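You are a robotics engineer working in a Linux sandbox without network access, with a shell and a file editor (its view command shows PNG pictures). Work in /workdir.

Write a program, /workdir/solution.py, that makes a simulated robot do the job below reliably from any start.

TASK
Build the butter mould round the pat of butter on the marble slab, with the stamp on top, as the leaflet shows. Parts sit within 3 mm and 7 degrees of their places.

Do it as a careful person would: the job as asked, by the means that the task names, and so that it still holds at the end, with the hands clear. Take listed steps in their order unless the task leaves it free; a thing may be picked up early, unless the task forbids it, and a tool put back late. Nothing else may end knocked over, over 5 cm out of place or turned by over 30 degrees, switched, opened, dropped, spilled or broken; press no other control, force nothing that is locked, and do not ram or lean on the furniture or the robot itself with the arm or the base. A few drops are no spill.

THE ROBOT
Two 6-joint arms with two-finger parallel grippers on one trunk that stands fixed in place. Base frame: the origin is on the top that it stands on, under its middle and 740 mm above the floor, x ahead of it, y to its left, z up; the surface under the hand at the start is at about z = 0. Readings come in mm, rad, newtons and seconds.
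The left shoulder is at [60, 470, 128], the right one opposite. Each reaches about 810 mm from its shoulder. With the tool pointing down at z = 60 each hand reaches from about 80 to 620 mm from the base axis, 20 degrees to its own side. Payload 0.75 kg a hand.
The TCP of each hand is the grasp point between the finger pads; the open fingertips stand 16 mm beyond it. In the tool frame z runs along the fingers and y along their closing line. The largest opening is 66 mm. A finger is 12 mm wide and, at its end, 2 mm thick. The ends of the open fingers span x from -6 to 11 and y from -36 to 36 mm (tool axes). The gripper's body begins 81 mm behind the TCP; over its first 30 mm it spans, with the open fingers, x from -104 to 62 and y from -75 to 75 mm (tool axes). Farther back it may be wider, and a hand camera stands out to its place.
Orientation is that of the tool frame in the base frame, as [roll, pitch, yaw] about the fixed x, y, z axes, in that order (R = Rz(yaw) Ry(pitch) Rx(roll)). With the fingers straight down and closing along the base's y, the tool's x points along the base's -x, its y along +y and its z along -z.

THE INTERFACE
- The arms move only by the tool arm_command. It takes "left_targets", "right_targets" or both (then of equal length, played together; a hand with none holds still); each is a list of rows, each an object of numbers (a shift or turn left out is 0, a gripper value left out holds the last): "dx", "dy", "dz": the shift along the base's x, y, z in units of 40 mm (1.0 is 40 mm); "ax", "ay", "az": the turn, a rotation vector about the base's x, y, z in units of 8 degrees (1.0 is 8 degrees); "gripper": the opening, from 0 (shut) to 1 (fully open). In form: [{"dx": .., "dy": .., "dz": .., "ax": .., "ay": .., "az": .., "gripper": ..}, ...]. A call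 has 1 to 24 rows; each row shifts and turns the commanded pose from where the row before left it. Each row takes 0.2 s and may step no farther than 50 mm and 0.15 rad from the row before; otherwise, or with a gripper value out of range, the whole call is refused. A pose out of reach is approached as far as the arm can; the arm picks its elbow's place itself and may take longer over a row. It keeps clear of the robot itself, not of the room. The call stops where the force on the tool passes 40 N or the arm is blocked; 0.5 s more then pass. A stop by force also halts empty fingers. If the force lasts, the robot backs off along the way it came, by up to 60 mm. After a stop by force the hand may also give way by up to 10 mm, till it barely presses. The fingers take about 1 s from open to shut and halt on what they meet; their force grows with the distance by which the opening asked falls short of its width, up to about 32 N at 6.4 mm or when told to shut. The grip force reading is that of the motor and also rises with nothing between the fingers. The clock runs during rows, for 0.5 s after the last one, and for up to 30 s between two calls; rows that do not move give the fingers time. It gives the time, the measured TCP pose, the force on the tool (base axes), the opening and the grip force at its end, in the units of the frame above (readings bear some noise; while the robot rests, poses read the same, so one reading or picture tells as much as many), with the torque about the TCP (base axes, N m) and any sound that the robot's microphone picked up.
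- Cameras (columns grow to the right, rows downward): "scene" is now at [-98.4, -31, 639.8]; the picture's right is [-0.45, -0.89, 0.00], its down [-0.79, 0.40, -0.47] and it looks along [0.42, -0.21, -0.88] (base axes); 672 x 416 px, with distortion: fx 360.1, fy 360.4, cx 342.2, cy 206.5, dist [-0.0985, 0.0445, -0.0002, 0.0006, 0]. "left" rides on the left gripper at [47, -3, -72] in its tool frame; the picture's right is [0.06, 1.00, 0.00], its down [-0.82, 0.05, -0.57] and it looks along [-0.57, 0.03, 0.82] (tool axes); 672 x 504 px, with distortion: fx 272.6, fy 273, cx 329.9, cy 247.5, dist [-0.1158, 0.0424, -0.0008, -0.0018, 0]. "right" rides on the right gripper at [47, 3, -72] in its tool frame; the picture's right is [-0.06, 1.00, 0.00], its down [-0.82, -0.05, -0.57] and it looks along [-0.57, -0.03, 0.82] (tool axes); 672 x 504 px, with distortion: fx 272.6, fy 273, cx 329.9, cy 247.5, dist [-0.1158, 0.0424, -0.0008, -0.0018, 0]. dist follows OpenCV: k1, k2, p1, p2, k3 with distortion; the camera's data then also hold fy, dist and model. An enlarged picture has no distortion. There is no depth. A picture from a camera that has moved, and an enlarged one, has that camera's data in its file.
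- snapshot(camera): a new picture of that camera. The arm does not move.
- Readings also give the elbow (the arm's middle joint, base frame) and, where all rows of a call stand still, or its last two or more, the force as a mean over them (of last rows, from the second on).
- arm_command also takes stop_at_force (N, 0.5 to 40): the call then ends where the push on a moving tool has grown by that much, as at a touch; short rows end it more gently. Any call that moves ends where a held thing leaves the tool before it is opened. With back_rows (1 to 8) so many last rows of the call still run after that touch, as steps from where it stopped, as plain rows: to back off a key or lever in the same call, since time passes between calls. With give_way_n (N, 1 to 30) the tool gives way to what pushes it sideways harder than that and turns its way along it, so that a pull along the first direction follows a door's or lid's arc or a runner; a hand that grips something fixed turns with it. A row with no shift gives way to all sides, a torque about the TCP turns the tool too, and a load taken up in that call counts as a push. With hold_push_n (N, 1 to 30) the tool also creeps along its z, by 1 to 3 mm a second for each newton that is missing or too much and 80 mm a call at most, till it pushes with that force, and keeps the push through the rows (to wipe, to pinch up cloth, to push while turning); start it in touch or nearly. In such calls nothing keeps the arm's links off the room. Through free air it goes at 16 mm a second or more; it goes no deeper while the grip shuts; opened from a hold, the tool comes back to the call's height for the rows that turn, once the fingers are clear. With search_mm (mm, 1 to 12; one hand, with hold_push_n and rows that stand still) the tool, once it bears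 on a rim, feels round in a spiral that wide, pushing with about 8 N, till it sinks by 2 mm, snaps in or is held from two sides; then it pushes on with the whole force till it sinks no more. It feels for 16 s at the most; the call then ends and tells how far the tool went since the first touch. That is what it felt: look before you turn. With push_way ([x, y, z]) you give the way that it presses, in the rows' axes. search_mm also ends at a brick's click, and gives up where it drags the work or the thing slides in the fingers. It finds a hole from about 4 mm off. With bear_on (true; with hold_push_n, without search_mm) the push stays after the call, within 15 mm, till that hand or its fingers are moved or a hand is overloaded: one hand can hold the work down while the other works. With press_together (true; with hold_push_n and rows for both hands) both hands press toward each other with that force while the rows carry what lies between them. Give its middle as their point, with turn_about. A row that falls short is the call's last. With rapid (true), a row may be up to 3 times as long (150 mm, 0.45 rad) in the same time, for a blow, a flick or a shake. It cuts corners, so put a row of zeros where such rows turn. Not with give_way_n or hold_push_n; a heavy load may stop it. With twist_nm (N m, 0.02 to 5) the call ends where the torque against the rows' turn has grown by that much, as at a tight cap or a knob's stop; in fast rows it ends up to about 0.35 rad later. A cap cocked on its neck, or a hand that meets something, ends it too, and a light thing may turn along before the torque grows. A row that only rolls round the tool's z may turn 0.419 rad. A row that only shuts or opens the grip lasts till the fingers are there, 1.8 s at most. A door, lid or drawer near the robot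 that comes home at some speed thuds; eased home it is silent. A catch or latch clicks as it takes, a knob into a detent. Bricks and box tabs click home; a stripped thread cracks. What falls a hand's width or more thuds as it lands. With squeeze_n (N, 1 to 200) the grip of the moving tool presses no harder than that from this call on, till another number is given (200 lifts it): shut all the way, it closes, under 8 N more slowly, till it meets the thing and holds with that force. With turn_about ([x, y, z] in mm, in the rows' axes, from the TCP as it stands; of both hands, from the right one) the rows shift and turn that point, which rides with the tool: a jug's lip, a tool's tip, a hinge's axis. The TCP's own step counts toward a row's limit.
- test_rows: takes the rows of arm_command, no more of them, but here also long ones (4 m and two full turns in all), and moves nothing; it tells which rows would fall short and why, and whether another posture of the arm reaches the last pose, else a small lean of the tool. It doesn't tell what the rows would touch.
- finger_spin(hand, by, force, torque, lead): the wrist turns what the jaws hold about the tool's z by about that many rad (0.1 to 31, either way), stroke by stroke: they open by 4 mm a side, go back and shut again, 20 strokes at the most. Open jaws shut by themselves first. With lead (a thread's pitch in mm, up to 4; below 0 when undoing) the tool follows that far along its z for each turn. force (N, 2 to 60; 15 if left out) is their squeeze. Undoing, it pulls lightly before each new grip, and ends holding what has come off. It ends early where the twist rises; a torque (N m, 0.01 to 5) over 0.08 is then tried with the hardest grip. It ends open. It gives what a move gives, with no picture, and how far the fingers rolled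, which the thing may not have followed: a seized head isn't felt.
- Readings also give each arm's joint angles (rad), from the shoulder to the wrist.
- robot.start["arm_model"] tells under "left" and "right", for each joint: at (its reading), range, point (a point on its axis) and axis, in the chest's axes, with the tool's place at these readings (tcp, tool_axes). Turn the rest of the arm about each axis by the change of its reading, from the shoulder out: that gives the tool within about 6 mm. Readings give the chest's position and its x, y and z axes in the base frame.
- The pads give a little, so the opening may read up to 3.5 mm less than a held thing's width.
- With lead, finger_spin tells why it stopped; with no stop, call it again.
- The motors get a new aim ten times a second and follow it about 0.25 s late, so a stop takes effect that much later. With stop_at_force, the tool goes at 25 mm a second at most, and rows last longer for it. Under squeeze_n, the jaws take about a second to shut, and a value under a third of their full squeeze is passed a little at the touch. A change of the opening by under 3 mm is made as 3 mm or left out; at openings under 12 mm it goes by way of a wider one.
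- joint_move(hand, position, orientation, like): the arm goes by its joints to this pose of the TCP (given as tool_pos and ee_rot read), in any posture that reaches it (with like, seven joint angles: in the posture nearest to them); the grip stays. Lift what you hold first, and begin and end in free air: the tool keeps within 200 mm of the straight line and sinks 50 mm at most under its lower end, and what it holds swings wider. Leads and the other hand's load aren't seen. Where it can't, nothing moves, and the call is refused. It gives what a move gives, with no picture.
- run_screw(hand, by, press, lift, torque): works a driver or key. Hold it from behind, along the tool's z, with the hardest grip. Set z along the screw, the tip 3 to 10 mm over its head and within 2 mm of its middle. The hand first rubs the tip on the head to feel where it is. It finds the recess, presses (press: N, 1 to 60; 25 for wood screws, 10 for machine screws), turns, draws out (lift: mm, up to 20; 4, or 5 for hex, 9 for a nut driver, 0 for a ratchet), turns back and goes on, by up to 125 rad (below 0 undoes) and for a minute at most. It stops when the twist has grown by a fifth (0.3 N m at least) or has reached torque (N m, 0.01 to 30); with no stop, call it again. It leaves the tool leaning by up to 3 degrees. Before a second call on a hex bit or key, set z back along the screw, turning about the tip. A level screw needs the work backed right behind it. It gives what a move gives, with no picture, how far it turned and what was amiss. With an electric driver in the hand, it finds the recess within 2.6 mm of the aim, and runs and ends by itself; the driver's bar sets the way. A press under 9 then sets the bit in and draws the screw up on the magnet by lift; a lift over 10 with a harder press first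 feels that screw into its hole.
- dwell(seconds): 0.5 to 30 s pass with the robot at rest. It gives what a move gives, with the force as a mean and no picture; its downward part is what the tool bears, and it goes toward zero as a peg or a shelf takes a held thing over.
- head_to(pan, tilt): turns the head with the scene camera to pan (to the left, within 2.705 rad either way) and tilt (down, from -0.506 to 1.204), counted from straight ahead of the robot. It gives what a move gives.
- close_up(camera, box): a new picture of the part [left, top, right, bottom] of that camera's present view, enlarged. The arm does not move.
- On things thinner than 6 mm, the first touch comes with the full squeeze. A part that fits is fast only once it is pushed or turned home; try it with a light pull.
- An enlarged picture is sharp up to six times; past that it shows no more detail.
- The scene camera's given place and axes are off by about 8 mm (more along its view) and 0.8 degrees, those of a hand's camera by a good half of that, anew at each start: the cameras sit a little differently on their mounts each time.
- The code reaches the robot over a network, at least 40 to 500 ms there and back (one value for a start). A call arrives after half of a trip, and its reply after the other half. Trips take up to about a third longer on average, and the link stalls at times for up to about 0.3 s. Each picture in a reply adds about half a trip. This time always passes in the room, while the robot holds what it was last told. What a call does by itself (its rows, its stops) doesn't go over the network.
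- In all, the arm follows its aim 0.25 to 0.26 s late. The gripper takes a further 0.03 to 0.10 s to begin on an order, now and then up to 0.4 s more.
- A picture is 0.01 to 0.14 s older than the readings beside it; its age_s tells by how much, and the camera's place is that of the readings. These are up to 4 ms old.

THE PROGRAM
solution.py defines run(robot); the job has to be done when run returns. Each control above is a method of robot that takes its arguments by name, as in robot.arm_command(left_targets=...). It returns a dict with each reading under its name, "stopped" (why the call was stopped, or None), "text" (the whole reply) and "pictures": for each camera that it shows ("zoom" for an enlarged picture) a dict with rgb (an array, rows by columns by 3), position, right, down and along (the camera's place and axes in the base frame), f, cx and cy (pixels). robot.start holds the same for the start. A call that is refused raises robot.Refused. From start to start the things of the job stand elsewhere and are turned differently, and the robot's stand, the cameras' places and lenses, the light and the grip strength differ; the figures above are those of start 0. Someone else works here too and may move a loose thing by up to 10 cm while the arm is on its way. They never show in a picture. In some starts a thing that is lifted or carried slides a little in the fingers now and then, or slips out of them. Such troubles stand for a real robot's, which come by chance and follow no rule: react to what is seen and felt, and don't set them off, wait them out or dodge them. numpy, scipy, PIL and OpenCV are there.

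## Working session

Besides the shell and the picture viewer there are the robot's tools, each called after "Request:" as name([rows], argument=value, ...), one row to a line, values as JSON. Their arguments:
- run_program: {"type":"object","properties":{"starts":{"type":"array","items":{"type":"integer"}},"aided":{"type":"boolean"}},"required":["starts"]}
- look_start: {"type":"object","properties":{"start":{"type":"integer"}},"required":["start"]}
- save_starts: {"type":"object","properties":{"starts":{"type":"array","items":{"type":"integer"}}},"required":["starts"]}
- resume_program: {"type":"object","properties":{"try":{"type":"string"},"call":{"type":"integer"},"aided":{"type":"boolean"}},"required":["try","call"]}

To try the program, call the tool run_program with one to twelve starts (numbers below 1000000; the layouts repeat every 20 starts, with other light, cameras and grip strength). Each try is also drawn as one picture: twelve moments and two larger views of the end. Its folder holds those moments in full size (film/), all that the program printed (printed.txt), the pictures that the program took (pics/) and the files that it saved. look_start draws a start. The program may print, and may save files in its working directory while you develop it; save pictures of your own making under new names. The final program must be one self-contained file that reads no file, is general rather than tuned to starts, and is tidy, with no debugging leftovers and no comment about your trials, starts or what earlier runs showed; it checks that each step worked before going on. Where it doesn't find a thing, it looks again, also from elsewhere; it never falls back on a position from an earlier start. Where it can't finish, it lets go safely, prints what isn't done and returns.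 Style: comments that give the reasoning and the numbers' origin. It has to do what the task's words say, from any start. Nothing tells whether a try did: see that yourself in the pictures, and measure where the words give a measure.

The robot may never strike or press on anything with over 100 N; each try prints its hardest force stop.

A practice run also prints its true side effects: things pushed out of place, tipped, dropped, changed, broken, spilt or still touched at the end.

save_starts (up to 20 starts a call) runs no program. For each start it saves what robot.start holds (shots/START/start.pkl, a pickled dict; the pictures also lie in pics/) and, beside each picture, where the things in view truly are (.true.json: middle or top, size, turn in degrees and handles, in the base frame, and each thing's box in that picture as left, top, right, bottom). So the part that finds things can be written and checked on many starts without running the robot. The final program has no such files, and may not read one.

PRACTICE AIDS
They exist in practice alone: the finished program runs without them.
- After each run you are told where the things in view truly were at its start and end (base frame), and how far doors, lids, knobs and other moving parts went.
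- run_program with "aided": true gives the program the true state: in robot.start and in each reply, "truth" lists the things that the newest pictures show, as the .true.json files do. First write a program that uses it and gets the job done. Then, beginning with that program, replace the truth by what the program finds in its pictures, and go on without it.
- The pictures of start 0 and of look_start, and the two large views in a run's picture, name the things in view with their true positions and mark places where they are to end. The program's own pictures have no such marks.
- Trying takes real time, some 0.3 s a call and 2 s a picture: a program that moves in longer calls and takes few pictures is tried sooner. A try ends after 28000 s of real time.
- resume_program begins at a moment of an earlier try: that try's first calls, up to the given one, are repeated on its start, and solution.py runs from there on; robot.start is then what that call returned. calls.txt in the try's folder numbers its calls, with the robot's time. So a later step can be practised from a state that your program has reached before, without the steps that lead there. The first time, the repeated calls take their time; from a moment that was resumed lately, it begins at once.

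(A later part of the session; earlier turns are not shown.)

```bash
cd /workdir && sed -n 1,280p dev/i_job.py
```

```text
from h_plan import *
# ======================================================================
# The job
# ======================================================================
IN_DEGREES = np.array([1, 1, 1, DEG, DEG, DEG])


def askew(shift, degrees=(0, 0, 0), pivot=(0, 0, 0)):
    """A pose near a thing's place: turned about one of its points, then shifted."""
    return pose(np.add(shift, pivot), np.multiply(degrees, DEG)) @ pose(np.negative(pivot))


def within_reach(arm, T):
    """T, drawn toward the shoulder as far as is needed."""
    inward = unit(arm.joints.shoulder[:2] - T[:2, 3])
    poses = [flat(*pull * inward) @ T for pull in range(0, 200, 5)]
    return next((P for P in poses if arm.angles(P)[2] > LOWEST[2]), poses[-1])


def within(T, aim, close):
    """T is nearer to the aim than 'close': mm along, and degrees about, the aim's axes."""
    return bool(np.all(np.abs(offset(aim, T) / IN_DEGREES) < close))


Stage = namedtuple("Stage", "past_x past_y depth roll pitch axis need", defaults=(None, None))


class Entry:
    """A way into an opening that is tighter than the arm can aim.

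    The part is tilted so that one corner leads.  That corner goes below the rim short of the walls, and
    is then drawn up to them, which lines up all the rest.  All is in the frame of the part's place;
    'play' is the way from there to these walls.  Each stage aims the corner so far past the walls and
    below the rim, at a roll and pitch (degrees).  The first stage hovers and the second dips.  Where the
    walls are felt for, a stage has worked if it gets to the one along 'axis', and deeper than 'need'.
    """

    def __init__(self, rim, corner, play, *stages):
        self.rim, self.corner, self.play, self.stages = rim, corner, np.array(play), [Stage(*s) for s in stages]
        self.toward = np.sign(self.play)

    def at(self, stage):
        shift = self.play + self.toward * stage[:2]
        return askew((*shift, self.rim - stage.depth), (stage.roll, stage.pitch, 0), self.corner)

    def hover(self, **changes):
        return self.at(self.stages[0]._replace(**changes))

    def progress(self, T):
        """For a part at T: how far it is past the walls at the level of the rim, and how deep its corner is."""
        corner = apply(T, self.corner)
        depth = self.rim - corner[2]
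        return (corner[:2] + max(depth, 0) * T[:2, 2] - self.corner[:2] - self.play) * self.toward, depth


# A groove leaves a side 1 mm each way along it and 0.3 mm across.  The side leans away from the pat, and
# at 11 degrees both of its lower edges are in from a depth of 2.1 mm on.  They are rounded, so a hard
# push against the wall would only ride them up the rim.
GROOVE_ENTRIES = {end: Entry(10, (64 * end, -5.5, 0), (end, -0.3),
                             (-6, -1.5, -5, 11, 6 * end), (-6, -1.3, 4, 11, 6 * end), (-6, -0.3, 5, 11, 6 * end, 1, 2.9),
                             (1.5, 0, 6.5, 0, 6 * end, 0, 3), (1, 0, 8.5, 0, 1.2 * end, 0, 1.8)) for end in (-1, 1)}
# An end's other corner passes the rim at a depth of 9.8 mm, on a straight way down.  It then has 2.5 mm to
# spare, and the side at the leading corner can lean away by as much again.
NOTCH_ENTRY = Entry(52, (0, 28.2, 0), (0, 0.8), (0, -2.2, -5, -10, 0), (0, -2.2, 4.5, -10, 0), (0, 0, 4.5, -10, 0),
                    (0, 0, 15, -10, 0), (0, -0.8, 28, 0, 0), (0, -0.8, 47, 0, 0))
# The stamp passes the tops of the ends first, and those of the sides 14 mm lower.
STAMP_ENTRIES = (Entry(30, (40, 0, 0), (1, 0), (-3, 0, -5, 0, 5), (-3, 0, 3, 0, 5), (0, 0, 3, 0, 5), (-0.3, 0, 8, 0, 1)),
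                 Entry(16, (0, 24, 0), (0, 1), (0, -2, -4, -6, 0), (0, -2, 2.5, -6, 0), (0, 0, 2.5, -6, 0), (0, 0, 9, -4, 0)))


# One step of the leaflet: its parts; their places in the slab's frame, each in all its ways round; the poses
# on the way in; the method that puts a part there; and how near (mm) it has to be seen to count as in place.
Step = namedtuple("Step", "parts places passes put limit")


def both_ways(T):
    return [T, T @ FLIP]


class Job:
    MOST_PICKS = 30     # six parts, and spare tries for each

    def __init__(self, robot):
        self.world = w = World(robot)
        self.picks = 0
        # The slab's top is at 24, its grooves are 10 deep, the pat is 36 high, and the notches are 90 apart.
        # The task's 3 mm get a margin for the measurement, and more for the pat, which the boards may nudge.
        self.steps = [
            Step([w.pat], [both_ways(flat(0, 0, 24))], [flat(0, 0, 30)], self.put_pat, 2.1),
            Step(w.sides, [[turn @ flat(0, -30.5, 14)] for turn in (HERE, FLIP)],
                 [entry.hover() for entry in GROOVE_ENTRIES.values()] + [flat(0, 0, 54)], self.put_side, 2.6),
            Step(w.ends, [both_ways(flat(x, 0, 24)) for x in (-45, 45)], [NOTCH_ENTRY.hover()], self.put_end, 2.6),
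            Step([w.stamp], [both_ways(flat(0, 0, 60))], [entry.hover() for entry in STAMP_ENTRIES], self.put_stamp, 2.6)]

    # ---------------------------------------------------------------- moving
    def travel(self, arm, T):
        arm.swing(route(self.world, arm, within_reach(arm, T), arm.width))

    def park(self, arm, x=290, y=400):
        """Take a hand out to its own side, where it hides nothing from the head."""
        T = flat(x, y * arm.side, 230, -0.3 * arm.side) @ DOWN
        if np.linalg.norm(arm.hand.T[:3, 3] - T[:3, 3]) > 40:
            self.travel(arm, T)

    def steer(self, arm, body, aim, focus, close):
        """Move and look until the body (the hand, or something that rides on it) is within 'close' of aim().

        Each move scatters by a millimetre or two.  The readings are right over such short ways, so they
        serve for the corrections between the pictures.
        """
        for _ in range(3):
            for _ in range(4):
                arm.move(aim() @ inv(body.place) @ arm.hand.T)
                DEBUG.say("    move", offset(aim(), body.place) / IN_DEGREES, arm.upthrust)
                if arm.upthrust > 6:
                    raise Setback(f"the {body.name} has come down on something")
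                if within(body.place, aim(), close):
                    break
            self.world.look(arm, focus)
            DEBUG.say("steer", offset(aim(), body.place) / IN_DEGREES)
            if within(body.place, aim(), 1.25 * np.array(close)):
                return
        if not within(body.place, aim(), 3 * np.array(close)):
            raise Setback(f"the {body.name} does not get to where it should")

    def approach(self, plan):
        T = plan.thing.T @ plan.grip
        self.travel(plan.arm, backed(T, height_over(plan.thing, T) + 55))
        plan.arm.grip(plan.hold.opening)
        self.world.look(plan.arm, [plan.thing])

    def take_hold(self, plan):
        """From above the thing: come down round it, and grip it."""
        arm, thing, hold = plan.arm, plan.thing, plan.hold
        self.picks += 1
        over = height_over(thing, thing.T @ plan.grip)
        # Fingers that barely span the thing stop once more, just above it.
        stops = [(over + 17, (4, 3, 6, 2, 3, 2))] + [(over + 4, (3, 0.9, 2, 1, 2, 1))] * int(hold.opening < hold.width + 14)
        for height, close in stops + [(0, (2.5, 1.3, 1.6, 1, 2, 1))]:
            self.steer(arm, arm.hand, lambda: backed(thing.T @ plan.grip, height), [thing], close)
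        arm.ease()
        arm.grip(0, squeeze_n=hold.squeeze)
        DEBUG.say("gripped", arm.width, DEBUG.robot.last[arm.name + "_grip_force"])
        if not hold.width - 4.5 < arm.width < hold.width + 2:
            arm.grip(hold.opening)
            raise Setback(f"the fingers did not close on the {thing.name}")
        if not thing.held:
            thing.haunts = [(thing.on, thing.leeway, thing.seat)]
        # The fingers have drawn it to their middle.
        aside = offset(arm.hand.T, thing.T @ plan.grip)[1]
        thing.T = flat(*-aside * arm.hand.T[:3, 1]) @ thing.T
        arm.load, arm.hold, arm.troubles = thing, hold, 0
        thing.put(arm.hand, HELD)

    def pick(self, plan):
        world, arm, thing = self.world, plan.arm, plan.thing
        self.take_hold(plan)
        for rider in world.group(thing)[1:]:
            rider.put(None, ON_TABLE)
        lifts = (dz for dz in np.arange(ABOVE, 90, 5)
                 if clearance([Body("load", thing.shape, raised(thing.T, dz))], world.besides(thing)) > 8)
        arm.move(raised(arm.hand.T, next(lifts, 90)))
        world.look(arm, [thing])
        DEBUG.say("in hand", offset(plan.grip, inv(thing.T) @ arm.hand.T) / IN_DEGREES)

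    def hand_over(self, giver, plan):
        """One hand holds the thing out at the plan's goal, and the other takes it from there."""
        self.park(plan.arm)
        self.bring(giver, plan.goal, [plan.thing])
        self.approach(plan)
        self.take_hold(plan)
        giver.load = None
        giver.ease()
        giver.grip(giver.hold.opening)
        giver.move(giver.hand.T @ flat(0, 0, -height_over(plan.thing, giver.hand.T) - 40))
        self.park(giver)
        self.world.look(plan.arm, [plan.thing])
        DEBUG.say("in hand", offset(plan.grip, inv(plan.thing.T) @ plan.arm.hand.T) / IN_DEGREES)

    def let_go(self, arm, base, rest):
        """Open the fingers a little, and leave straight upward.  'rest' is where the load will settle, if known."""
        thing, arm.load = arm.load, None
        if rest is None:
            thing.put(base, LOOSE)
        elif base is None:
            thing.put(None, ON_TABLE)
        else:
            thing.put(base, SEATED, inv(base.T) @ rest)
        thing.T = thing.T if rest is None else rest
        arm.grip(min(arm.width + 14, FULL_OPENING))
        arm.move(within_reach(arm, backed(arm.hand.T, height_over(thing, arm.hand.T) + 28)))
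        self.world.look(arm, [thing])

    def bring(self, arm, T, focus):
        self.travel(arm, T @ inv(arm.load.T) @ arm.hand.T)
        self.world.look(arm, focus)

    def push(self, arm, T, speed=12):
        """Aim the load at T, whatever it meets on the way: the soft joints give, at 1 to 3 N a mm."""
        arm.move(T @ inv(arm.load.T) @ arm.hand.T, speed, touching=True)

    def set_down(self, arm, place, base, close):
        """Stand the load gently on a level top, within 'close' of place()."""
        thing, focus = arm.load, [arm.load] + [base] * (base is not None)
        # Its foot is a level frame under its middle, whichever way up it is to stand.
        under = flat(*apply(place(), thing.shape.middle)[:2], apply(place(), thing.shape.corners)[:, 2].min())
        foot = Body(thing.name, parent=thing, mount=inv(place()) @ under)

        def spot(height=0):
            return raised(place(), height) @ foot.mount

        self.bring(arm, raised(place(), 45), focus)
        self.steer(arm, foot, lambda: spot(14), focus, (3, 3, 4, 1.5, 1.5, 2))
        for leniency in (1, 1, 1.2, 1.5, 2):
            self.steer(arm, foot, lambda: spot(4), focus, (close, close, 2, 1, 1, close))
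            self.push(arm, raised(place(), 0.3))
            if offset(spot(), foot.place)[2] > 1.8:
                self.push(arm, raised(place(), -1.2))
            self.world.look(arm, focus)
            DEBUG.say("down", offset(spot(), foot.place) / IN_DEGREES, DEBUG.force(arm))
            if within(foot.place, spot(), leniency * np.array((close, close, 2.2, 2, 2, 2 * close))):
                break
            arm.move(raised(arm.hand.T, 4))
        else:
            raise Setback(f"the {thing.name} does not come to stand")
        x, y, _, _, _, yaw = offset(spot(), foot.place)
        self.let_go(arm, base, spot() @ flat(x, y, 0, yaw) @ inv(foot.mount))

    def put_aside(self, arm):
        """Put the load down on a free spot by feel alone; where it then lies has to be found out."""
        world, thing = self.world, arm.load
        plan = self.relay(thing)
        lowest = apply(thing.T, thing.shape.corners)[:, 2].min()
        as_it_hangs = flat(*free_spots(world, thing)[0][:2, 3] - thing.middle[:2], -lowest) @ arm.hand.T
        T = within_reach(arm, plan.goal @ plan.grip if plan else as_it_hangs)
        self.travel(arm, raised(T, 60))
        with contextlib.suppress(Setback):      # the touch ends the move
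            arm.move(raised(T, -5), 20, stop_at_force=6)
        self.count_as_lost(arm)
        arm.grip(min(arm.hold.width + 20, FULL_OPENING))
        arm.move(within_reach(arm, raised(arm.hand.T, 90)))

    def count_as_lost(self, arm):
        self.world.lost.add(arm.load)
        arm.load.put(None, LOOSE)
        arm.load = None

    def feel_in(self, arm, place, entry):
        """Go through an entry's stages.  Where friction holds the corner back, the aim moves on.

        The wall counts as reached from 1.9 mm short of it to 1 mm past it, for the play and the measurement.
        """
        thing, extra = arm.load, np.zeros(3)
        foot = thing.shape.corners[thing.shape.corners[:, 2] == 0]
        self.push(arm, place() @ entry.at(entry.stages[1]))
        for stage in entry.stages[2:]:
            for _ in range(4):
                self.push(arm, place() @ flat(*extra) @ entry.at(stage), 8)
                self.world.look(arm, [thing, self.world.slab])
                T = inv(place()) @ thing.T
                pasts, depth = entry.progress(T)
                past, last = pasts[stage.axis], stage is entry.stages[-1]
                if past > 1.2 and depth < 0.5:
                    DEBUG.say("entry on rim", pasts, depth)
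                    return False        # it stands on the rim, beyond the opening
                depth = entry.rim - apply(T, foot)[:, 2].max() if last else depth
                DEBUG.say("entry", entry.stages.index(stage), offset(place(), thing.T) / IN_DEGREES, "past", pasts, "depth", round(depth, 1), extra)
                if depth > stage.need and (last or -1.9 < past < 1.0):
                    break
                extra[stage.axis] += np.clip(1.3 * (-0.5 - past), -2.5, 2.5) * entry.toward[stage.axis]
                extra[2] -= 1.0 * (depth <= stage.need)
            else:
                return False
            extra *= (0.5, 0.5, 0)
        return True

    def thread_in(self, arm, place, entry):
        """Go through an entry's stages by sight, where the walls give way to the least touch.

        Little of the load shows against the boards, so it is taken to stay as it sits in the fingers.
```

```bash
cd /workdir && sed -n 280,540p dev/i_job.py; cat dev/stub.py dev/states.py dev/rec.py dev/devbug.py dev/build.py dev/header.txt
```

```text
        Little of the load shows against the boards, so it is taken to stay as it sits in the fingers.
        """
        arm.load.put(arm.hand, FIRM, arm.load.rest if arm.load.leeway is FIRM else arm.load.seat)
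        for stage in entry.stages:
            DEBUG.say("stage", stage[:5])
            self.steer(arm, arm.load, lambda: place() @ entry.at(stage), [arm.load, self.world.slab], (1.3, 1.1, 2, 1.2, 1.2, 0.8))

    def seat(self, arm, place):
        """Push a board down the last millimetres, farther each time that the joints lag, and let go once it is home."""
        thing, aim = arm.load, -1.5
        for _ in range(4):
            self.push(arm, raised(place(), aim), 20)
            self.world.look(arm, [thing, self.world.slab])
            DEBUG.say("seat", aim, offset(place(), thing.T) / IN_DEGREES, DEBUG.force(arm), arm.width)
            height = offset(place(), thing.T)[2]
            if height < 1.5:
                arm.ease()
                return self.let_go(arm, self.world.slab, place())
            if arm.upthrust > 14:
                break
            aim -= np.clip(height, 2.5, 4)
        raise Setback(f"the {thing.name} does not go all the way down")

    # ---------------------------------------------------------------- the steps
    def put_pat(self, arm, place):
        self.set_down(arm, lambda: self.world.slab.T @ place, self.world.slab, 1.1)

    def put_side(self, arm, place):
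        world, side, focus = self.world, arm.load, [arm.load, self.world.slab]
        # Both sides go toward the same end of their grooves, the one that the pat is nearer to.
        first = next((b for b in world.sides if b.on is world.slab), world.pat)
        end = np.copysign(1, offset(world.slab.T @ place, first.T)[0])
        entry = GROOVE_ENTRIES[end]
        self.bring(arm, world.slab.T @ place @ flat(0, -8, 70), focus)
        # It comes down beside the pat, which stands 36 mm high, well to the outside.
        self.steer(arm, side, lambda: world.slab.T @ place @ entry.hover(past_y=4, depth=-9), focus, (3, 2.5, 4, 2, 2, 1))
        for _ in range(5):
            self.steer(arm, side, lambda: world.slab.T @ place @ entry.hover(), focus, (1.5, 1.1, 2, 1, 1, 0.6))
            if self.feel_in(arm, lambda: world.slab.T @ place, entry):
                return self.seat(arm, lambda: world.slab.T @ place @ flat(0.8 * end, 0))
            DEBUG.say("AGAIN")
            arm.move(raised(arm.hand.T, 9))
            world.look(arm, focus)
        raise Setback("the long side does not go into its groove")

    def notch_line(self, place):
        """An end's place, set in line with the two notches as they now stand.

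        It stays over the slab's middle line: the sides may lean, but right themselves.
        """
        T = self.world.slab.T @ place
        notches = [min((apply(inv(T) @ b.T, (x, 3.5, 40)) for x in (-45, 45)), key=lambda p: abs(p[0]))
                   for b in self.world.sides]
        a, b = sorted(notches, key=lambda p: p[1])
        return T @ flat((a + b)[0] / 2, 0, 0, -np.arctan2(*(b - a)[:2]))

    def put_end(self, arm, place):
        self.bring(arm, raised(self.notch_line(place), 85), [arm.load, self.world.slab])
        self.thread_in(arm, lambda: self.notch_line(place), NOTCH_ENTRY)
        self.seat(arm, lambda: self.notch_line(place))

    def cavity(self, place):
        """The stamp's place, set right between the two ends as they now stand."""
        T = self.world.slab.T @ place
        return T @ flat(np.mean([apply(inv(T) @ b.T, (0, 0, 62))[0] for b in self.world.ends]), 0)

    def put_stamp(self, arm, place):
        stamp, slab = arm.load, self.world.slab
        self.bring(arm, raised(self.cavity(place), 65), [stamp, slab])
        for entry in STAMP_ENTRIES:
            self.thread_in(arm, lambda: self.cavity(place), entry)
        # It ends over the slab's middle, so that no side stays leaning, and is let go just short of the pat.
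        self.steer(arm, stamp, lambda: raised(slab.T @ place, 3), [stamp, slab], (1.4, 1.1, 1.8, 2, 2, 1.5))
        x, y, _, _, _, yaw = offset(slab.T @ place, stamp.T)
        arm.ease()
        self.let_go(arm, slab, slab.T @ place @ flat(x, y, 0, yaw))

    # ---------------------------------------------------------------- the order of work
    def sits(self, thing, ways, limit):
        """The thing's middle is within 'limit' mm of its place, and it is turned by less than 5 degrees."""
        if thing in self.world.lost or thing.held:
            return False
        middle = pose(thing.shape.middle)
        misses = [offset(self.world.slab.T @ place @ middle, thing.T @ middle) / IN_DEGREES for place in ways]
        return any(np.linalg.norm(m[:3]) < limit and np.linalg.norm(m[3:]) < 5 for m in misses)

    def to_do(self):
        """The first unfinished step, with only its loose parts and its empty places.

        A part that later ones enclose is partly hidden, but cannot stray far, so more is allowed for it.
        """
        first, enclosed = None, False
        for step in reversed(self.steps):
            limit = 3.2 if enclosed else step.limit
            empty = [ways for ways in step.places if not any(self.sits(b, ways, limit) for b in step.parts)]
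            if empty:
                loose = [b for b in step.parts if not any(self.sits(b, ways, limit) for ways in step.places)]
                first = step._replace(parts=loose, places=empty)
            enclosed = enclosed or len(empty) < len(step.places)
        return first

    def goals(self, places):
        return [self.world.slab.T @ place for ways in places for place in ways]

    def relay(self, thing, places=None):
        own = next(step for step in self.steps if thing in step.parts)
        return plan_relay(self.world, thing, self.goals(places or own.places), own.passes)

    def detour(self, thing, places=None):
        return self.relay(thing, places) or plan_handover(self.world, thing)

    def choose(self, step):
        """The next move.  What is in a hand comes first, and then what is in the way on the slab, from the top down.

        Otherwise the step's parts are paired with its places so that their moves are easiest in all.
        """
        world, holder, best = self.world, self.world.holder, None
        later = self.steps[[s.put for s in self.steps].index(step.put) + 1:]
        in_the_way = [b for s in [step] + later for b in s.parts if world.over_slab(b)]
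        first = holder.load if holder else in_the_way[-1] if in_the_way else None
        # A grip that has twice been no good is given up for a fresh one.
        if first and (first not in step.parts or world.missing or (holder and holder.troubles > 1)):
            return self.detour(first)
        if world.missing:
            raise Setback("not found: " + ", ".join(b.name for b in world.missing))
        for order in itertools.permutations(step.parts):
            pairs = [(plan_move(world, thing, self.goals([ways]), step.passes), thing, ways)
                     for thing, ways in zip(order, step.places)]
            costs = [plan.cost if plan else 20 for plan, _, _ in pairs]
            if best is None or sum(costs) < best[0]:
                best = sum(costs), pairs[order.index(first) if first else int(np.argmin(costs))]
        plan, thing, ways = best[1]
        return plan or self.detour(thing, [ways])

    def work(self):
        """Pick and place until the leaflet's steps are done, as far as the hands' cameras show."""
        world = self.world
        while step := self.to_do():
            plan = self.choose(step)
            if plan is None:
                raise Setback(f"no arm can bring the {step.parts[0].name}")
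            arm, thing, place = plan.arm, plan.thing, inv(world.slab.T) @ plan.goal
            DEBUG.say("PLAN", thing.name, arm.name, round(plan.cost, 1), plan.direct, plan.hold.width, plan.goal[:3, 3], "held" if arm.load else "")
            if arm.load is None and self.picks >= self.MOST_PICKS:
                raise Setback("too many tries")
            if arm.load is None and thing.held:
                self.hand_over(world.holder, plan)
            elif arm.load is None:
                self.park(world.other(arm))
                self.approach(plan)
                still = self.to_do()        # the closer look may show that the part sits well after all
                if still and still.parts == step.parts:
                    self.pick(plan)
            elif plan.direct:
                thing.haunts = thing.haunts[:1] + [(world.slab, SEATED, place)]
                step.put(arm, place)
                DEBUG.say("PUT", thing.name, offset(world.slab.T @ place, thing.T) / IN_DEGREES, "pat", offset(world.slab.T, world.pat.T)[:3])
            else:
                on_slab = apply(plan.goal, thing.shape.corners)[:, 2].min() > 12
                self.set_down(arm, lambda: plan.goal, world.slab if on_slab else None, 3)
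                if world.missing:
                    return

    # ---------------------------------------------------------------- taking stock
    def stand_back(self):
        """Lift the hands clear of the things, with whatever they still hold."""
        reply = self.world.robot.dwell(seconds=2.0)     # fingers that have lost their load get time to shut
        for arm in self.world.arms:
            arm.take(reply)
            arm.troubles += 1
            if arm.slipped:
                self.count_as_lost(arm)
            if arm.hand.T[2, 3] < 170:
                arm.move(within_reach(arm, backed(arm.hand.T, min(70, 180 - arm.hand.T[2, 3]))))

    def viewpoint(self, spot):
        """An empty hand, and a pose for it well above all parts, from which its camera looks down on a spot."""
        options = []
        for arm, back in itertools.product(self.world.arms, (30, 80, 130)):
            way = unit(spot[:2] - arm.joints.shoulder[:2])
            T = within_reach(arm, flat(*spot[:2] - back * way, 190, np.arctan2(way[1], way[0])) @ DOWN)
            if arm.load is None and arm.reaches(T) and clearance(hand_at(T, FULL_OPENING), self.world.besides(None)) > 25:
                options.append((strain(arm, T) + np.linalg.norm(spot[:2] - T[:2, 3]) / 40, arm, T))
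        return min(options, key=lambda option: option[0])[1:] if options else (None, None)

    def search(self, thing):
        """Look for a part, from the head and from a hand, wherever its colour shows and where it was last seen."""
        world, last = self.world, thing.middle
        spots = sorted(stray_spots(world.overview, thing.shape, world.bodies), key=lambda s: np.linalg.norm(s - last))
        for spot in spots + [last] * all(np.linalg.norm((s - last)[:2]) > 50 for s in spots):
            arm, T = self.viewpoint(spot)
            DEBUG.say("search", thing.name, spot, arm and arm.name)
            if arm is not None:
                self.park(world.other(arm))
                self.travel(arm, T)
                arm.grip(FULL_OPENING)
                found = world.recognise(thing, arm, spot)
                self.park(arm)
                if found:
                    return

    def take_stock(self):
        """Find out how everything stands.  For what doesn't show, the head turns and the hands stand elsewhere."""
        world = self.world
        self.stand_back()
        if holder := world.holder:
            self.park(holder, 280, 260)
            world.inspect(holder)
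            if holder.troubles > 2:
                self.put_aside(holder)
        for pan, parking in ((0, (290, 400)), (0.4, (230, 300)), (-0.4, (300, 470))):
            for arm in world.arms:
                self.park(arm, *parking)
                if not arm.located and arm.load is None:
                    arm.grip(FULL_OPENING)
                    world.locate_camera(arm)
            world.aim_head(pan)
            world.survey()
            for seek in (world.find_at_haunts, self.search):
                for thing in world.missing if world.surveyed and world.slab not in world.lost else []:
                    seek(thing)
            if not world.missing and all(arm.located for arm in world.arms):
                break
        world.surveyed = True
        if pan:
            world.aim_head(0)
        if world.slab in world.lost:
            raise Setback("the slab is not to be seen")

    def give_up(self):
        """Put down what is still held, take the hands clear, and say what is left to do."""
        with contextlib.suppress(Setback):
            self.stand_back()
        for arm in self.world.arms:
            with contextlib.suppress(Setback):
                if arm.load is not None:
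                    self.put_aside(arm)
                self.park(arm)
        loose = [b.name for step in self.steps for b in step.parts if not any(self.sits(b, w, 3) for w in step.places)]
        print("Not finished.  Not in place:", ", ".join(loose) or "none seen, but the last check failed")


def run(robot):
    job = Job(robot)
    for _ in range(16):     # rounds of looking and working; two are enough if nothing goes wrong
        try:
            job.take_stock()
            if job.to_do() is None:
                print("The mould is built.")
                return
            job.work()
        except (Setback, robot.Refused, np.linalg.LinAlgError) as trouble:
            print("Looking again:", trouble)
            DEBUG.say("SETBACK", trouble)
    job.give_up()
import sys; sys.path.insert(0,'/workdir/dev')
import i_job, states
from i_job import DEBUG
from rec import Rec
import time
def run(robot):
    t0=time.time()
    robot=DEBUG.robot=Rec(robot)
    states.hook('states.pkl')
    i_job.run(robot)
    print(time.time()-t0)
"""Development only: dump the world before each look, so that any look can be redone offline."""
import pickle,io,sys
import i_job
def consts():
    out={}
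    for k,v in vars(i_job).items():
        if k.isupper() and k!='DEBUG' and not isinstance(v,(int,float)):
            out[k]=v
            if isinstance(v,dict): out.update({f'{k}.{i if not hasattr(i,"solids") else n}':x for n,(i,x) in enumerate(v.items())})
    return out
def dumps(obj,robot):
    ids={id(v):k for k,v in consts().items()}; ids[id(robot)]='robot'
    class P(pickle.Pickler):
        def persistent_id(s,o):
            if isinstance(o,i_job.np.ndarray) and o.ndim==3 and o.shape[0]>300: return 'rgb'
            return ids.get(id(o))
    b=io.BytesIO(); P(b).dump(obj); return b.getvalue()
def loads(b,robot=None):
    c=consts(); c['robot']=robot; c['rgb']=i_job.np.zeros((416,672,3),'f4')
    class U(pickle.Unpickler):
        def persistent_load(s,k): return c.get(k)
    return U(io.BytesIO(b)).load()
def hook(path):
    f=open(path,'wb'); W=i_job.World
    for name in ('look','survey'):
        def wrap(name=name,old=getattr(W,name)):
            def new(w,*a):
                pickle.dump((w.robot.n,name,dumps((w,a),w.robot)),f); f.flush()
                return old(w,*a)
            setattr(W,name,new)
        wrap()
"""Development only: record the calls of a run, and replay them."""
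import pickle, zlib, time, numpy as np, cv2
class Rec:
    def __init__(s,robot): s._r=robot; s.start=robot.start; s.Refused=robot.Refused; s.f=open('rec.pkl','wb'); pickle.dump(('start',{},robot.start),s.f); s.n=0; s.last=robot.start; s.truth=robot.start.get('truth')
    def __getattr__(s,name):
        def call(**kw):
            r=getattr(s._r,name)(**kw); s.n+=1
            if r.get('truth'): s.truth=r['truth']
            pickle.dump((name,kw,r),s.f); s.f.flush()
            if 't' in r: s.last=r
            return r
        return call
def load(path):
    f=open(path,'rb'); out=[]
    while True:
        try: out.append(pickle.load(f))
        except (EOFError,pickle.UnpicklingError): return out
class End(BaseException): pass
class Replay:
    class Refused(Exception): pass
    def __init__(s,path,stop=None): s.L=load(path); s.start=s.L[0][2]; s.n=0; s.last=s.start; s.stop=stop or len(s.L)-1; s.truth=s.start.get('truth')
    def __getattr__(s,name):
        def call(**kw):
            if s.n>=s.stop: raise End('end of record')
            s.n+=1; n,k,r=s.L[s.n]
            if n!=name: raise End(f'diverged at {s.n}: {n} vs {name}')
            if 't' in r: s.last=r
            return r
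        return call
"""Development only."""
import numpy as np, cv2, time, os
np.set_printoptions(precision=2,suppress=True,linewidth=200)
class Debug:
    n=0; robot=None; save=True; out='.'
    f=None
    def say(s,*a):
        s.f=s.f or open(s.out+'/log.txt','w')
        print(f'[{getattr(s.robot,"n",0)}]',*a,file=s.f,flush=True)
    def pic(s,fit,tag):
        from dbg import draw; from mont import mont
        if s.save:
            s.n+=1; mont([draw(fit,v) for v in fit.views],min(3,len(fit.views)),f'{s.out}/dbg_{getattr(s.robot,"n",0):03d}_{s.n:03d}_{tag}.jpg')
    def fit(s,fit):
        s.say('fit',' '.join(f'{b.name}{fit.support(b,None,1.0)}' for b in fit.targets)); s.pic(fit,'fit'); s.truth()
    def look(s,w,arm,fit,views,near,absent):
        from a_geom import offset
        d=offset(arm.true_pose(arm.q),arm.hand.T)*[1,1,1,57.3,57.3,57.3]
        s.say('  look',arm.name,'surprise',d,' '.join(f'{b.name.split()[-1]}:%d/%d,%d/%d'%(fit.support(b,views[0],.5)+fit.support(b,views[1],.5)) for b in near if fit.support(b)[1]),'ABSENT' if absent else '',*[b.name for b in absent]); s.pic(fit,'look'); s.truth()
    def force(s,arm): return np.array(s.robot.last[arm.name+'_force'])
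    prev={}
    def truth(s):
        tr=s.robot.truth or []
        for t in tr:
            c=np.array(t['centre'],float); old=s.prev.setdefault(t['name'],[])
            if not any(np.linalg.norm(c-o[0])<8 and abs(t.get('tilt',0)-o[1])<10 for o in old[-3:]):
                old.append((c,t.get('tilt',0))); s.say('      TRUTH',t['name'],t['centre'],'yaw',t.get('yaw'),'tilt',t.get('tilt'))
DEBUG=Debug()
"""Concatenate the modules into one file, without the development lines."""
import re,glob,sys,ast
out=open('/workdir/dev/header.txt').read()
for k,f in enumerate(sorted(glob.glob('/workdir/dev/[a-i]_*.py'))):
    lines=[l for l in open(f).read().split('\n') if not re.match(r'from ([a-i]_\w+|devbug) import',l) and not l.strip().startswith('DEBUG.')]
    out+=('\n\n\n' if k else '')+'\n'.join(lines).strip('\n')
out+='\n'
assert 'DEBUG' not in out
ast.parse(out)
open(sys.argv[1] if len(sys.argv)>1 else '/workdir/final.py','w').write(out)
print(out.count('\n'),'lines; longest',max(map(len,out.split('\n'))))
"""Build the butter mould round the pat on the marble slab, with the stamp on top.

The leaflet's order: the pat in the middle of the slab; the two long sides into the grooves, notches
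inward; the two short ends down the notches; the stamp, knob up, onto the pat.

The arms' readings are millimetres and degrees off, and the parts fit within a millimetre, so the work is
done by sight: models of the things and of the fingers are fitted to the head's and the hand's pictures
together, and each move is measured again.  Whatever doesn't go as meant raises a Setback; the robot then
looks the table over and goes on from what it finds.  The sizes of the things were measured in pictures.
"""
```

```bash
cd /workdir && ls; ls runs 2>/dev/null | tail -30; cat /tmp/mkstates.py; cat /tmp/mkstates.log | head; cat /tmp/kn.py; cat /tmp/t5.py; cat /tmp/score.py; cat dev/dbg.py
```

```text
dev
final.py
pics
runs
shots
solution.py
start0
015_start12
015_start3
015_start5
016_start12
016_start3
016_start5
017_start10
017_start12
017_start16
017_start8
018_start10
018_start12
018_start16
018_start8
019_start0
019_start1
019_start11
019_start13
019_start14
019_start2
019_start3
019_start4
019_start5
019_start6
019_start7
019_start9
020_start15
020_start3
020_start6
020_start9
import sys,os; run=sys.argv[1]; sys.path.insert(0,'/tmp/dev_'+run[:3])
import i_job,states
from rec import *
from devbug import DEBUG
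os.makedirs('/tmp/rep_'+run,exist_ok=True); DEBUG.out='/tmp/rep_'+run; DEBUG.save=False
states.hook(f'/workdir/runs/{run}/states.pkl')
R=DEBUG.robot=Replay(f'/workdir/runs/{run}/rec.pkl')
try: i_job.run(R)
except End as e: print(run,e)
print(run,R.n,len(R.L))
Looking again: the right arm stopped: stopped in row 9 (right hand): the held thing left the tool; the commanded pose is now the measured one
Looking again: no arm can bring the long side
Looking again: no arm can bring the long side
Looking again: no arm can bring the long side
Looking again: no arm can bring the long side
Looking again: no arm can bring the long side
Looking again: no arm can bring the long side
Looking again: no arm can bring the long side
Looking again: no arm can bring the long side
Looking again: no arm can bring the long side
import sys,glob; sys.path.insert(0,'/workdir/dev')
from i_job import *
from rec import load
import pickle
out=[];data=[]
for d in sorted(glob.glob('runs/019_*')+glob.glob('runs/020_*')+glob.glob('runs/018_*')):
    log=open(d+'/log.txt').read()
    import re
    m=re.findall(r'\[(\d+)\] PUT stamp',log)
    if not m: continue
    n=int(m[0]); L=load(d+'/rec.pkl')
    st=[t for i in range(n,0,-1) for t in (L[i][2].get('truth') or []) if 'stamp' in t['name']][0]
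    row=[]
    for i in (n-1,n):
        p=list(L[i][2]['pictures'].values())[0]
        v=View(p,Body('c',T=camera_pose(p)))
        c=v.project(np.array(st['centre'])+(0,0,10)).astype(int)
        im=np.pad(np.uint8(p['rgb']),((200,200),(200,200),(0,0)))
        s=90 if i==n-1 else 120
        row.append(cv2.resize(im[c[1]+200-s:c[1]+200+s,c[0]+200-s:c[0]+200+s],(300,300),interpolation=cv2.INTER_CUBIC))
    out.append(np.hstack(row)); print(d,n)
    del L
while len(out)%3: out.append(out[0]*0)
cv2.imwrite('/tmp/v.jpg',np.vstack([np.hstack(out[i:i+3]) for i in range(0,len(out),3)])[...,::-1])
import sys; sys.path.insert(0,'/workdir/dev')
from i_job import *
import pickle,json,time
from dbg import SH
DEBUG.out='/tmp/dump'
class R: pass
def job(s):
    r=R(); r.start=pickle.load(open(f'/workdir/shots/{s}/start.pkl','rb')); jb=Job(r); w=jb.world
    tr={}
    for c in('scene','left','right'):
        j=json.load(open(f'/workdir/shots/{s}/pics/000_{c}.true.json'))
        for t in (j if isinstance(j,list) else j['things']): tr[(t['name'],round(t['centre'][0]))]=t
    for t in tr.values():
        if t['name'] not in SH: continue
        b=next(b for b in w.things+[w.leaflet] if b.shape is SH[t['name']] and b in w.lost)
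        b.T=flat(*t['centre'][:2],t['foot_top_z'][0],t['yaw']*DEG); w.lost.discard(b)
    return jb
def play(j,n=14,until=None):
    out=[]
    for k in range(n):
        st=j.to_do()
        if not st or (until and until(st)): break
        p=j.choose(st)
        if p is None: out.append('NONE'); break
        z=(p.thing.T@p.grip)[2,2]; z2=(p.goal@p.grip)[2,2]
        out.append(f'{p.thing.name.split()[-1][:3]}:{p.arm.name[0]}{np.arccos(-z)/DEG:2.0f}/{p.cost:4.1f}'+('' if p.direct else f' VIA w{p.hold.width:.0f} {np.arccos(-z2)/DEG:.0f} {p.goal[:2,3].round()}'+('' if p.goal[2,2]>.9 else 'END')))
        p.thing.T=p.goal
    return out
if __name__=='__main__':
  for s in map(int,sys.argv[1:] or range(20)):
    j=job(s); t0=time.time()
    print(s,*play(j),len(j.world.lost),round(time.time()-t0,1))
"""last true pose of each part against its place; and the troubles in the log"""
import sys,re,glob; sys.path.insert(0,'/workdir/dev')
from a_geom import *
from rec import load
NOM={'butter':(0,0,42),'stamp':(0,0,88),'side+':(0,30.5,45),'side-':(0,-30.5,45),'end+':(45,0,57),'end-':(-45,0,57)}
for d in sorted(glob.glob(f'/workdir/runs/{sys.argv[1]}_*')):
    L=load(d+'/rec.pkl'); S=None; last={}
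    for i,(n,k,r) in enumerate(L):
        tr=r.get('truth') or []
        for t in tr:
            if 'slab' in t['name']: S=flat(*t['centre'][:2],0,t['yaw']*DEG); sy=t['yaw']
        for t in tr:
            if S is None or not any(w in t['name'] for w in ('mould','pat of','stamp')): continue
            p=apply(inv(S),t['centre'])
            if np.abs(p[:2]).max()>70: continue
            key=t['name'].split()[-1]+('' if 'butter' in t['name'] else '+-'[int(p[1 if 'side' in t['name'] else 0]<0)])
            last[key]=(np.linalg.norm(p-NOM[key]),abs((t['yaw']-sy+90)%180-90),t['tilt'])
    log=open(d+'/log.txt').read()
    print(d.split('/')[-1],len(L),' '.join(f'{k}:{last[k][0]:.1f}/{max(last[k][1:]):.0f}' if k in last else k+':-' for k in NOM),'again',log.count('AGAIN'),'absent',log.count('ABSENT'),'setb',log.count('SETBACK'))
from c_fit import *
from mont import mont
def draw(fit,view,scale=1):
    im=view.rgb.astype(np.uint8).copy()
    if scale!=1: im=cv2.resize(im,None,fx=scale,fy=scale,interpolation=cv2.INTER_LINEAR)
    for v,b,m in fit.seen:
        if v is not view: continue
        px=view.project(apply(b.place,m['local']))
        close=m['found']&(np.abs(m['left'])<np.maximum(1.2,0.35/m['scale']))
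        for p,c in zip(px,close):
            q=(p+0.5)*scale-0.5
            cv2.circle(im,(int(q[0]*16),int(q[1]*16)),22,(0,255,0) if c else (255,0,0),-1,cv2.LINE_AA,4)
    return im
def wire(im,view,bodies,col=(255,255,0)):
    for b in bodies:
        for s in b.shape.solids:
            P=apply(b.place,s.corners)
            if (apply(inv(view.camera.place),P)[:,2]<5).any(): continue
            h=cv2.convexHull(view.project(P).astype(np.float32))
            cv2.polylines(im,[np.round(h).astype(np.int32)],True,col,1)
    return im
def campose(p):
    T=np.eye(4); M=np.stack([p['right'],p['down'],p['along']],1); u,_,vt=np.linalg.svd(M); T[:3,:3]=u@vt; T[:3,3]=p['position']; return T
def toolpose(r,h):
    T=np.eye(4); T[:3,:3]=Rotation.from_euler('xyz',r[h+'_ee_rot']).as_matrix(); T[:3,3]=r[h+'_tool_pos']; return T

SH={'grooved marble slab':SLAB,'long mould side':SIDE,'short mould end':END,'pat of butter':PAT,'butter stamp':STAMP_SHAPE,
'long slotted block':SIDE_BLOCK,'small slotted block':END_BLOCK,'butter dish':DISH_SHAPE,'leaflet':LEAFLET}
def truthbodies(tr): return [Body(t['name'],SH[t['name']],flat(*t['centre'][:2],t['foot_top_z'][0],t['yaw']*DEG)) for t in tr if t['name'] in SH]
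def robotbodies(r):
    out=[Body('post',POST)]
    for h in('left','right'):
        hand=Body('hand',PALM,toolpose(r,h)); out+=[hand]+[Body('f',FINGERS[s],parent=hand,mount=flat(0,s*r[h+'_width']/2)) for s in(-1,1)]
    return out
```

```bash
cd /workdir && ls -la runs/*/states.pkl; cat /tmp/mkstates.log | sort | uniq -c; for r in runs/019_* runs/020_*; do echo $r $(grep -c . $r/log.txt) $(grep -n "PUT stamp" $r/log.txt | head -1); done; (timeout 500 python3 /tmp/t5.py > /tmp/t5.log 2>&1 &)
```

```text
-rw-r--r-- 1 agent agent 2155803 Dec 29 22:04 runs/019_start0/states.pkl
-rw-r--r-- 1 agent agent  987047 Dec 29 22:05 runs/019_start1/states.pkl
-rw-r--r-- 1 agent agent 1489796 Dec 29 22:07 runs/019_start11/states.pkl
-rw-r--r-- 1 agent agent 1405318 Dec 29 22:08 runs/019_start13/states.pkl
-rw-r--r-- 1 agent agent 1054153 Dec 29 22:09 runs/019_start14/states.pkl
-rw-r--r-- 1 agent agent 2335582 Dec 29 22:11 runs/019_start2/states.pkl
-rw-r--r-- 1 agent agent 2874792 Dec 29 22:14 runs/019_start4/states.pkl
-rw-r--r-- 1 agent agent 1016141 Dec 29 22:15 runs/019_start5/states.pkl
-rw-r--r-- 1 agent agent 1038468 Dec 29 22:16 runs/019_start7/states.pkl
-rw-r--r-- 1 agent agent 1186795 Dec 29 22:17 runs/019_start9/states.pkl
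-rw-r--r-- 1 agent agent 1528329 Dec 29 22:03 runs/020_start15/states.pkl
-rw-r--r-- 1 agent agent 1746347 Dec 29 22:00 runs/020_start3/states.pkl
-rw-r--r-- 1 agent agent  515422 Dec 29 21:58 runs/020_start6/states.pkl
-rw-r--r-- 1 agent agent 1788325 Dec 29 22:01 runs/020_start9/states.pkl
      1          ~~~~~~~~~^^^
      1     ^^^^^^^^^^^
      1     good, total = np.sum([fit.support(b, views[0], 0.6) for b in near if b is not arm.load], 0)
      1     job.work()
      1     return old(w,*a)
      1     self.pick(plan)
      1     try: i_job.run(R)
      1     world.look(arm, [thing])
      1     ~~~~~~~~^^
      1     ~~~~~~~~~^^^^^^
      1     ~~~~~~~~~~^^^^^^^^^^^^^^
      1   File "/tmp/dev_019/g_world.py", line 129, in look
      1   File "/tmp/dev_019/i_job.py", line 142, in pick
      1   File "/tmp/dev_019/i_job.py", line 338, in work
      1   File "/tmp/dev_019/i_job.py", line 383, in run
      1   File "/tmp/dev_019/states.py", line 29, in new
      1   File "/tmp/mkstates.py", line 8, in <module>
      1 019_start0 603 604
      1 019_start1 287 288
      1 019_start11 408 409
      1 019_start13 389 390
      1 019_start14 299 300
      1 019_start2 631 632
      1 019_start4 767 768
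      1 019_start5 281 282
      1 019_start7 298 299
      1 020_start15 445 446
      1 020_start3 537 538
      1 020_start6 223 224
      1 020_start9 536 537
     15 Looking again: no arm can bring the long side
      1 Looking again: not seen where expected: long side
      3 Looking again: not seen where expected: short end
     17 Looking again: not seen where expected: stamp
      7 Looking again: the long side does not go in
      1 Looking again: the right arm stopped: stopped in row 9 (right hand): the held thing left the tool; the commanded pose is now the measured one
      1 Looking again: the right hand does not get to where it should
      1 Looking again: the short end does not get to where it should
      4 Looking again: the short end does not go all the way down
      1 Not finished.  Not in place: long side, short end, short end, stamp
      1 Not finished.  Not in place: stamp
     11 The mould is built.
      1 Traceback (most recent call last):
      1 TypeError: cannot unpack non-iterable numpy.float64 object
runs/019_start0 516 512:[596] PUT stamp [ 0.14 0.5 -0.07 0.3 0.19 0.13]
runs/019_start1 265 261:[280] PUT stamp [-0.46 -0.19 -0. 0.06 -0.17 0.01]
runs/019_start11 382 378:[401] PUT stamp [-0.42 -1.33 0.07 0.31 0.52 0.54]
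runs/019_start13 367 363:[382] PUT stamp [-0.6 1.04 0.08 -1.09 0.84 -0.05]
runs/019_start14 283 279:[292] PUT stamp [-0.15 0.12 -0.05 -0.19 0.81 0.18]
runs/019_start2 547 543:[624] PUT stamp [-0.14 0.06 0.01 -0.02 -0.11 0.24]
runs/019_start3 486
runs/019_start4 650 472:[557] PUT stamp [-0.85 -1.32 0. 1.34 -0.88 0.07]
runs/019_start5 262 258:[274] PUT stamp [-0.57 0.12 -0.06 -0.43 -0.75 0.14]
runs/019_start6 197
runs/019_start7 273 269:[291] PUT stamp [ 0.3 0.62 -0.03 -0.39 -0.37 0.08]
runs/019_start9 303
runs/020_start15 401 393:[435] PUT stamp [ 0.68 -1.63 3.99 -2.29 -0.8 0.4 ] pat [-0.29 -0.01 24. ]
runs/020_start3 525
runs/020_start6 221
runs/020_start9 489 292:[320] PUT stamp [-0.02 1.68 3.85 1.86 5.48 1.1 ] pat [ 0.23 0.84 24. ]
```

```bash
cd /workdir && python3 /tmp/kn.py
```

```text
runs/018_start10 294
runs/018_start12 345
runs/018_start16 304
runs/018_start8 318
runs/019_start0 596
runs/019_start1 280
runs/019_start11 401
runs/019_start13 382
runs/019_start14 292
runs/019_start2 624
runs/019_start4 557
runs/019_start5 274
runs/019_start7 291
runs/020_start15 435
runs/020_start9 320
```

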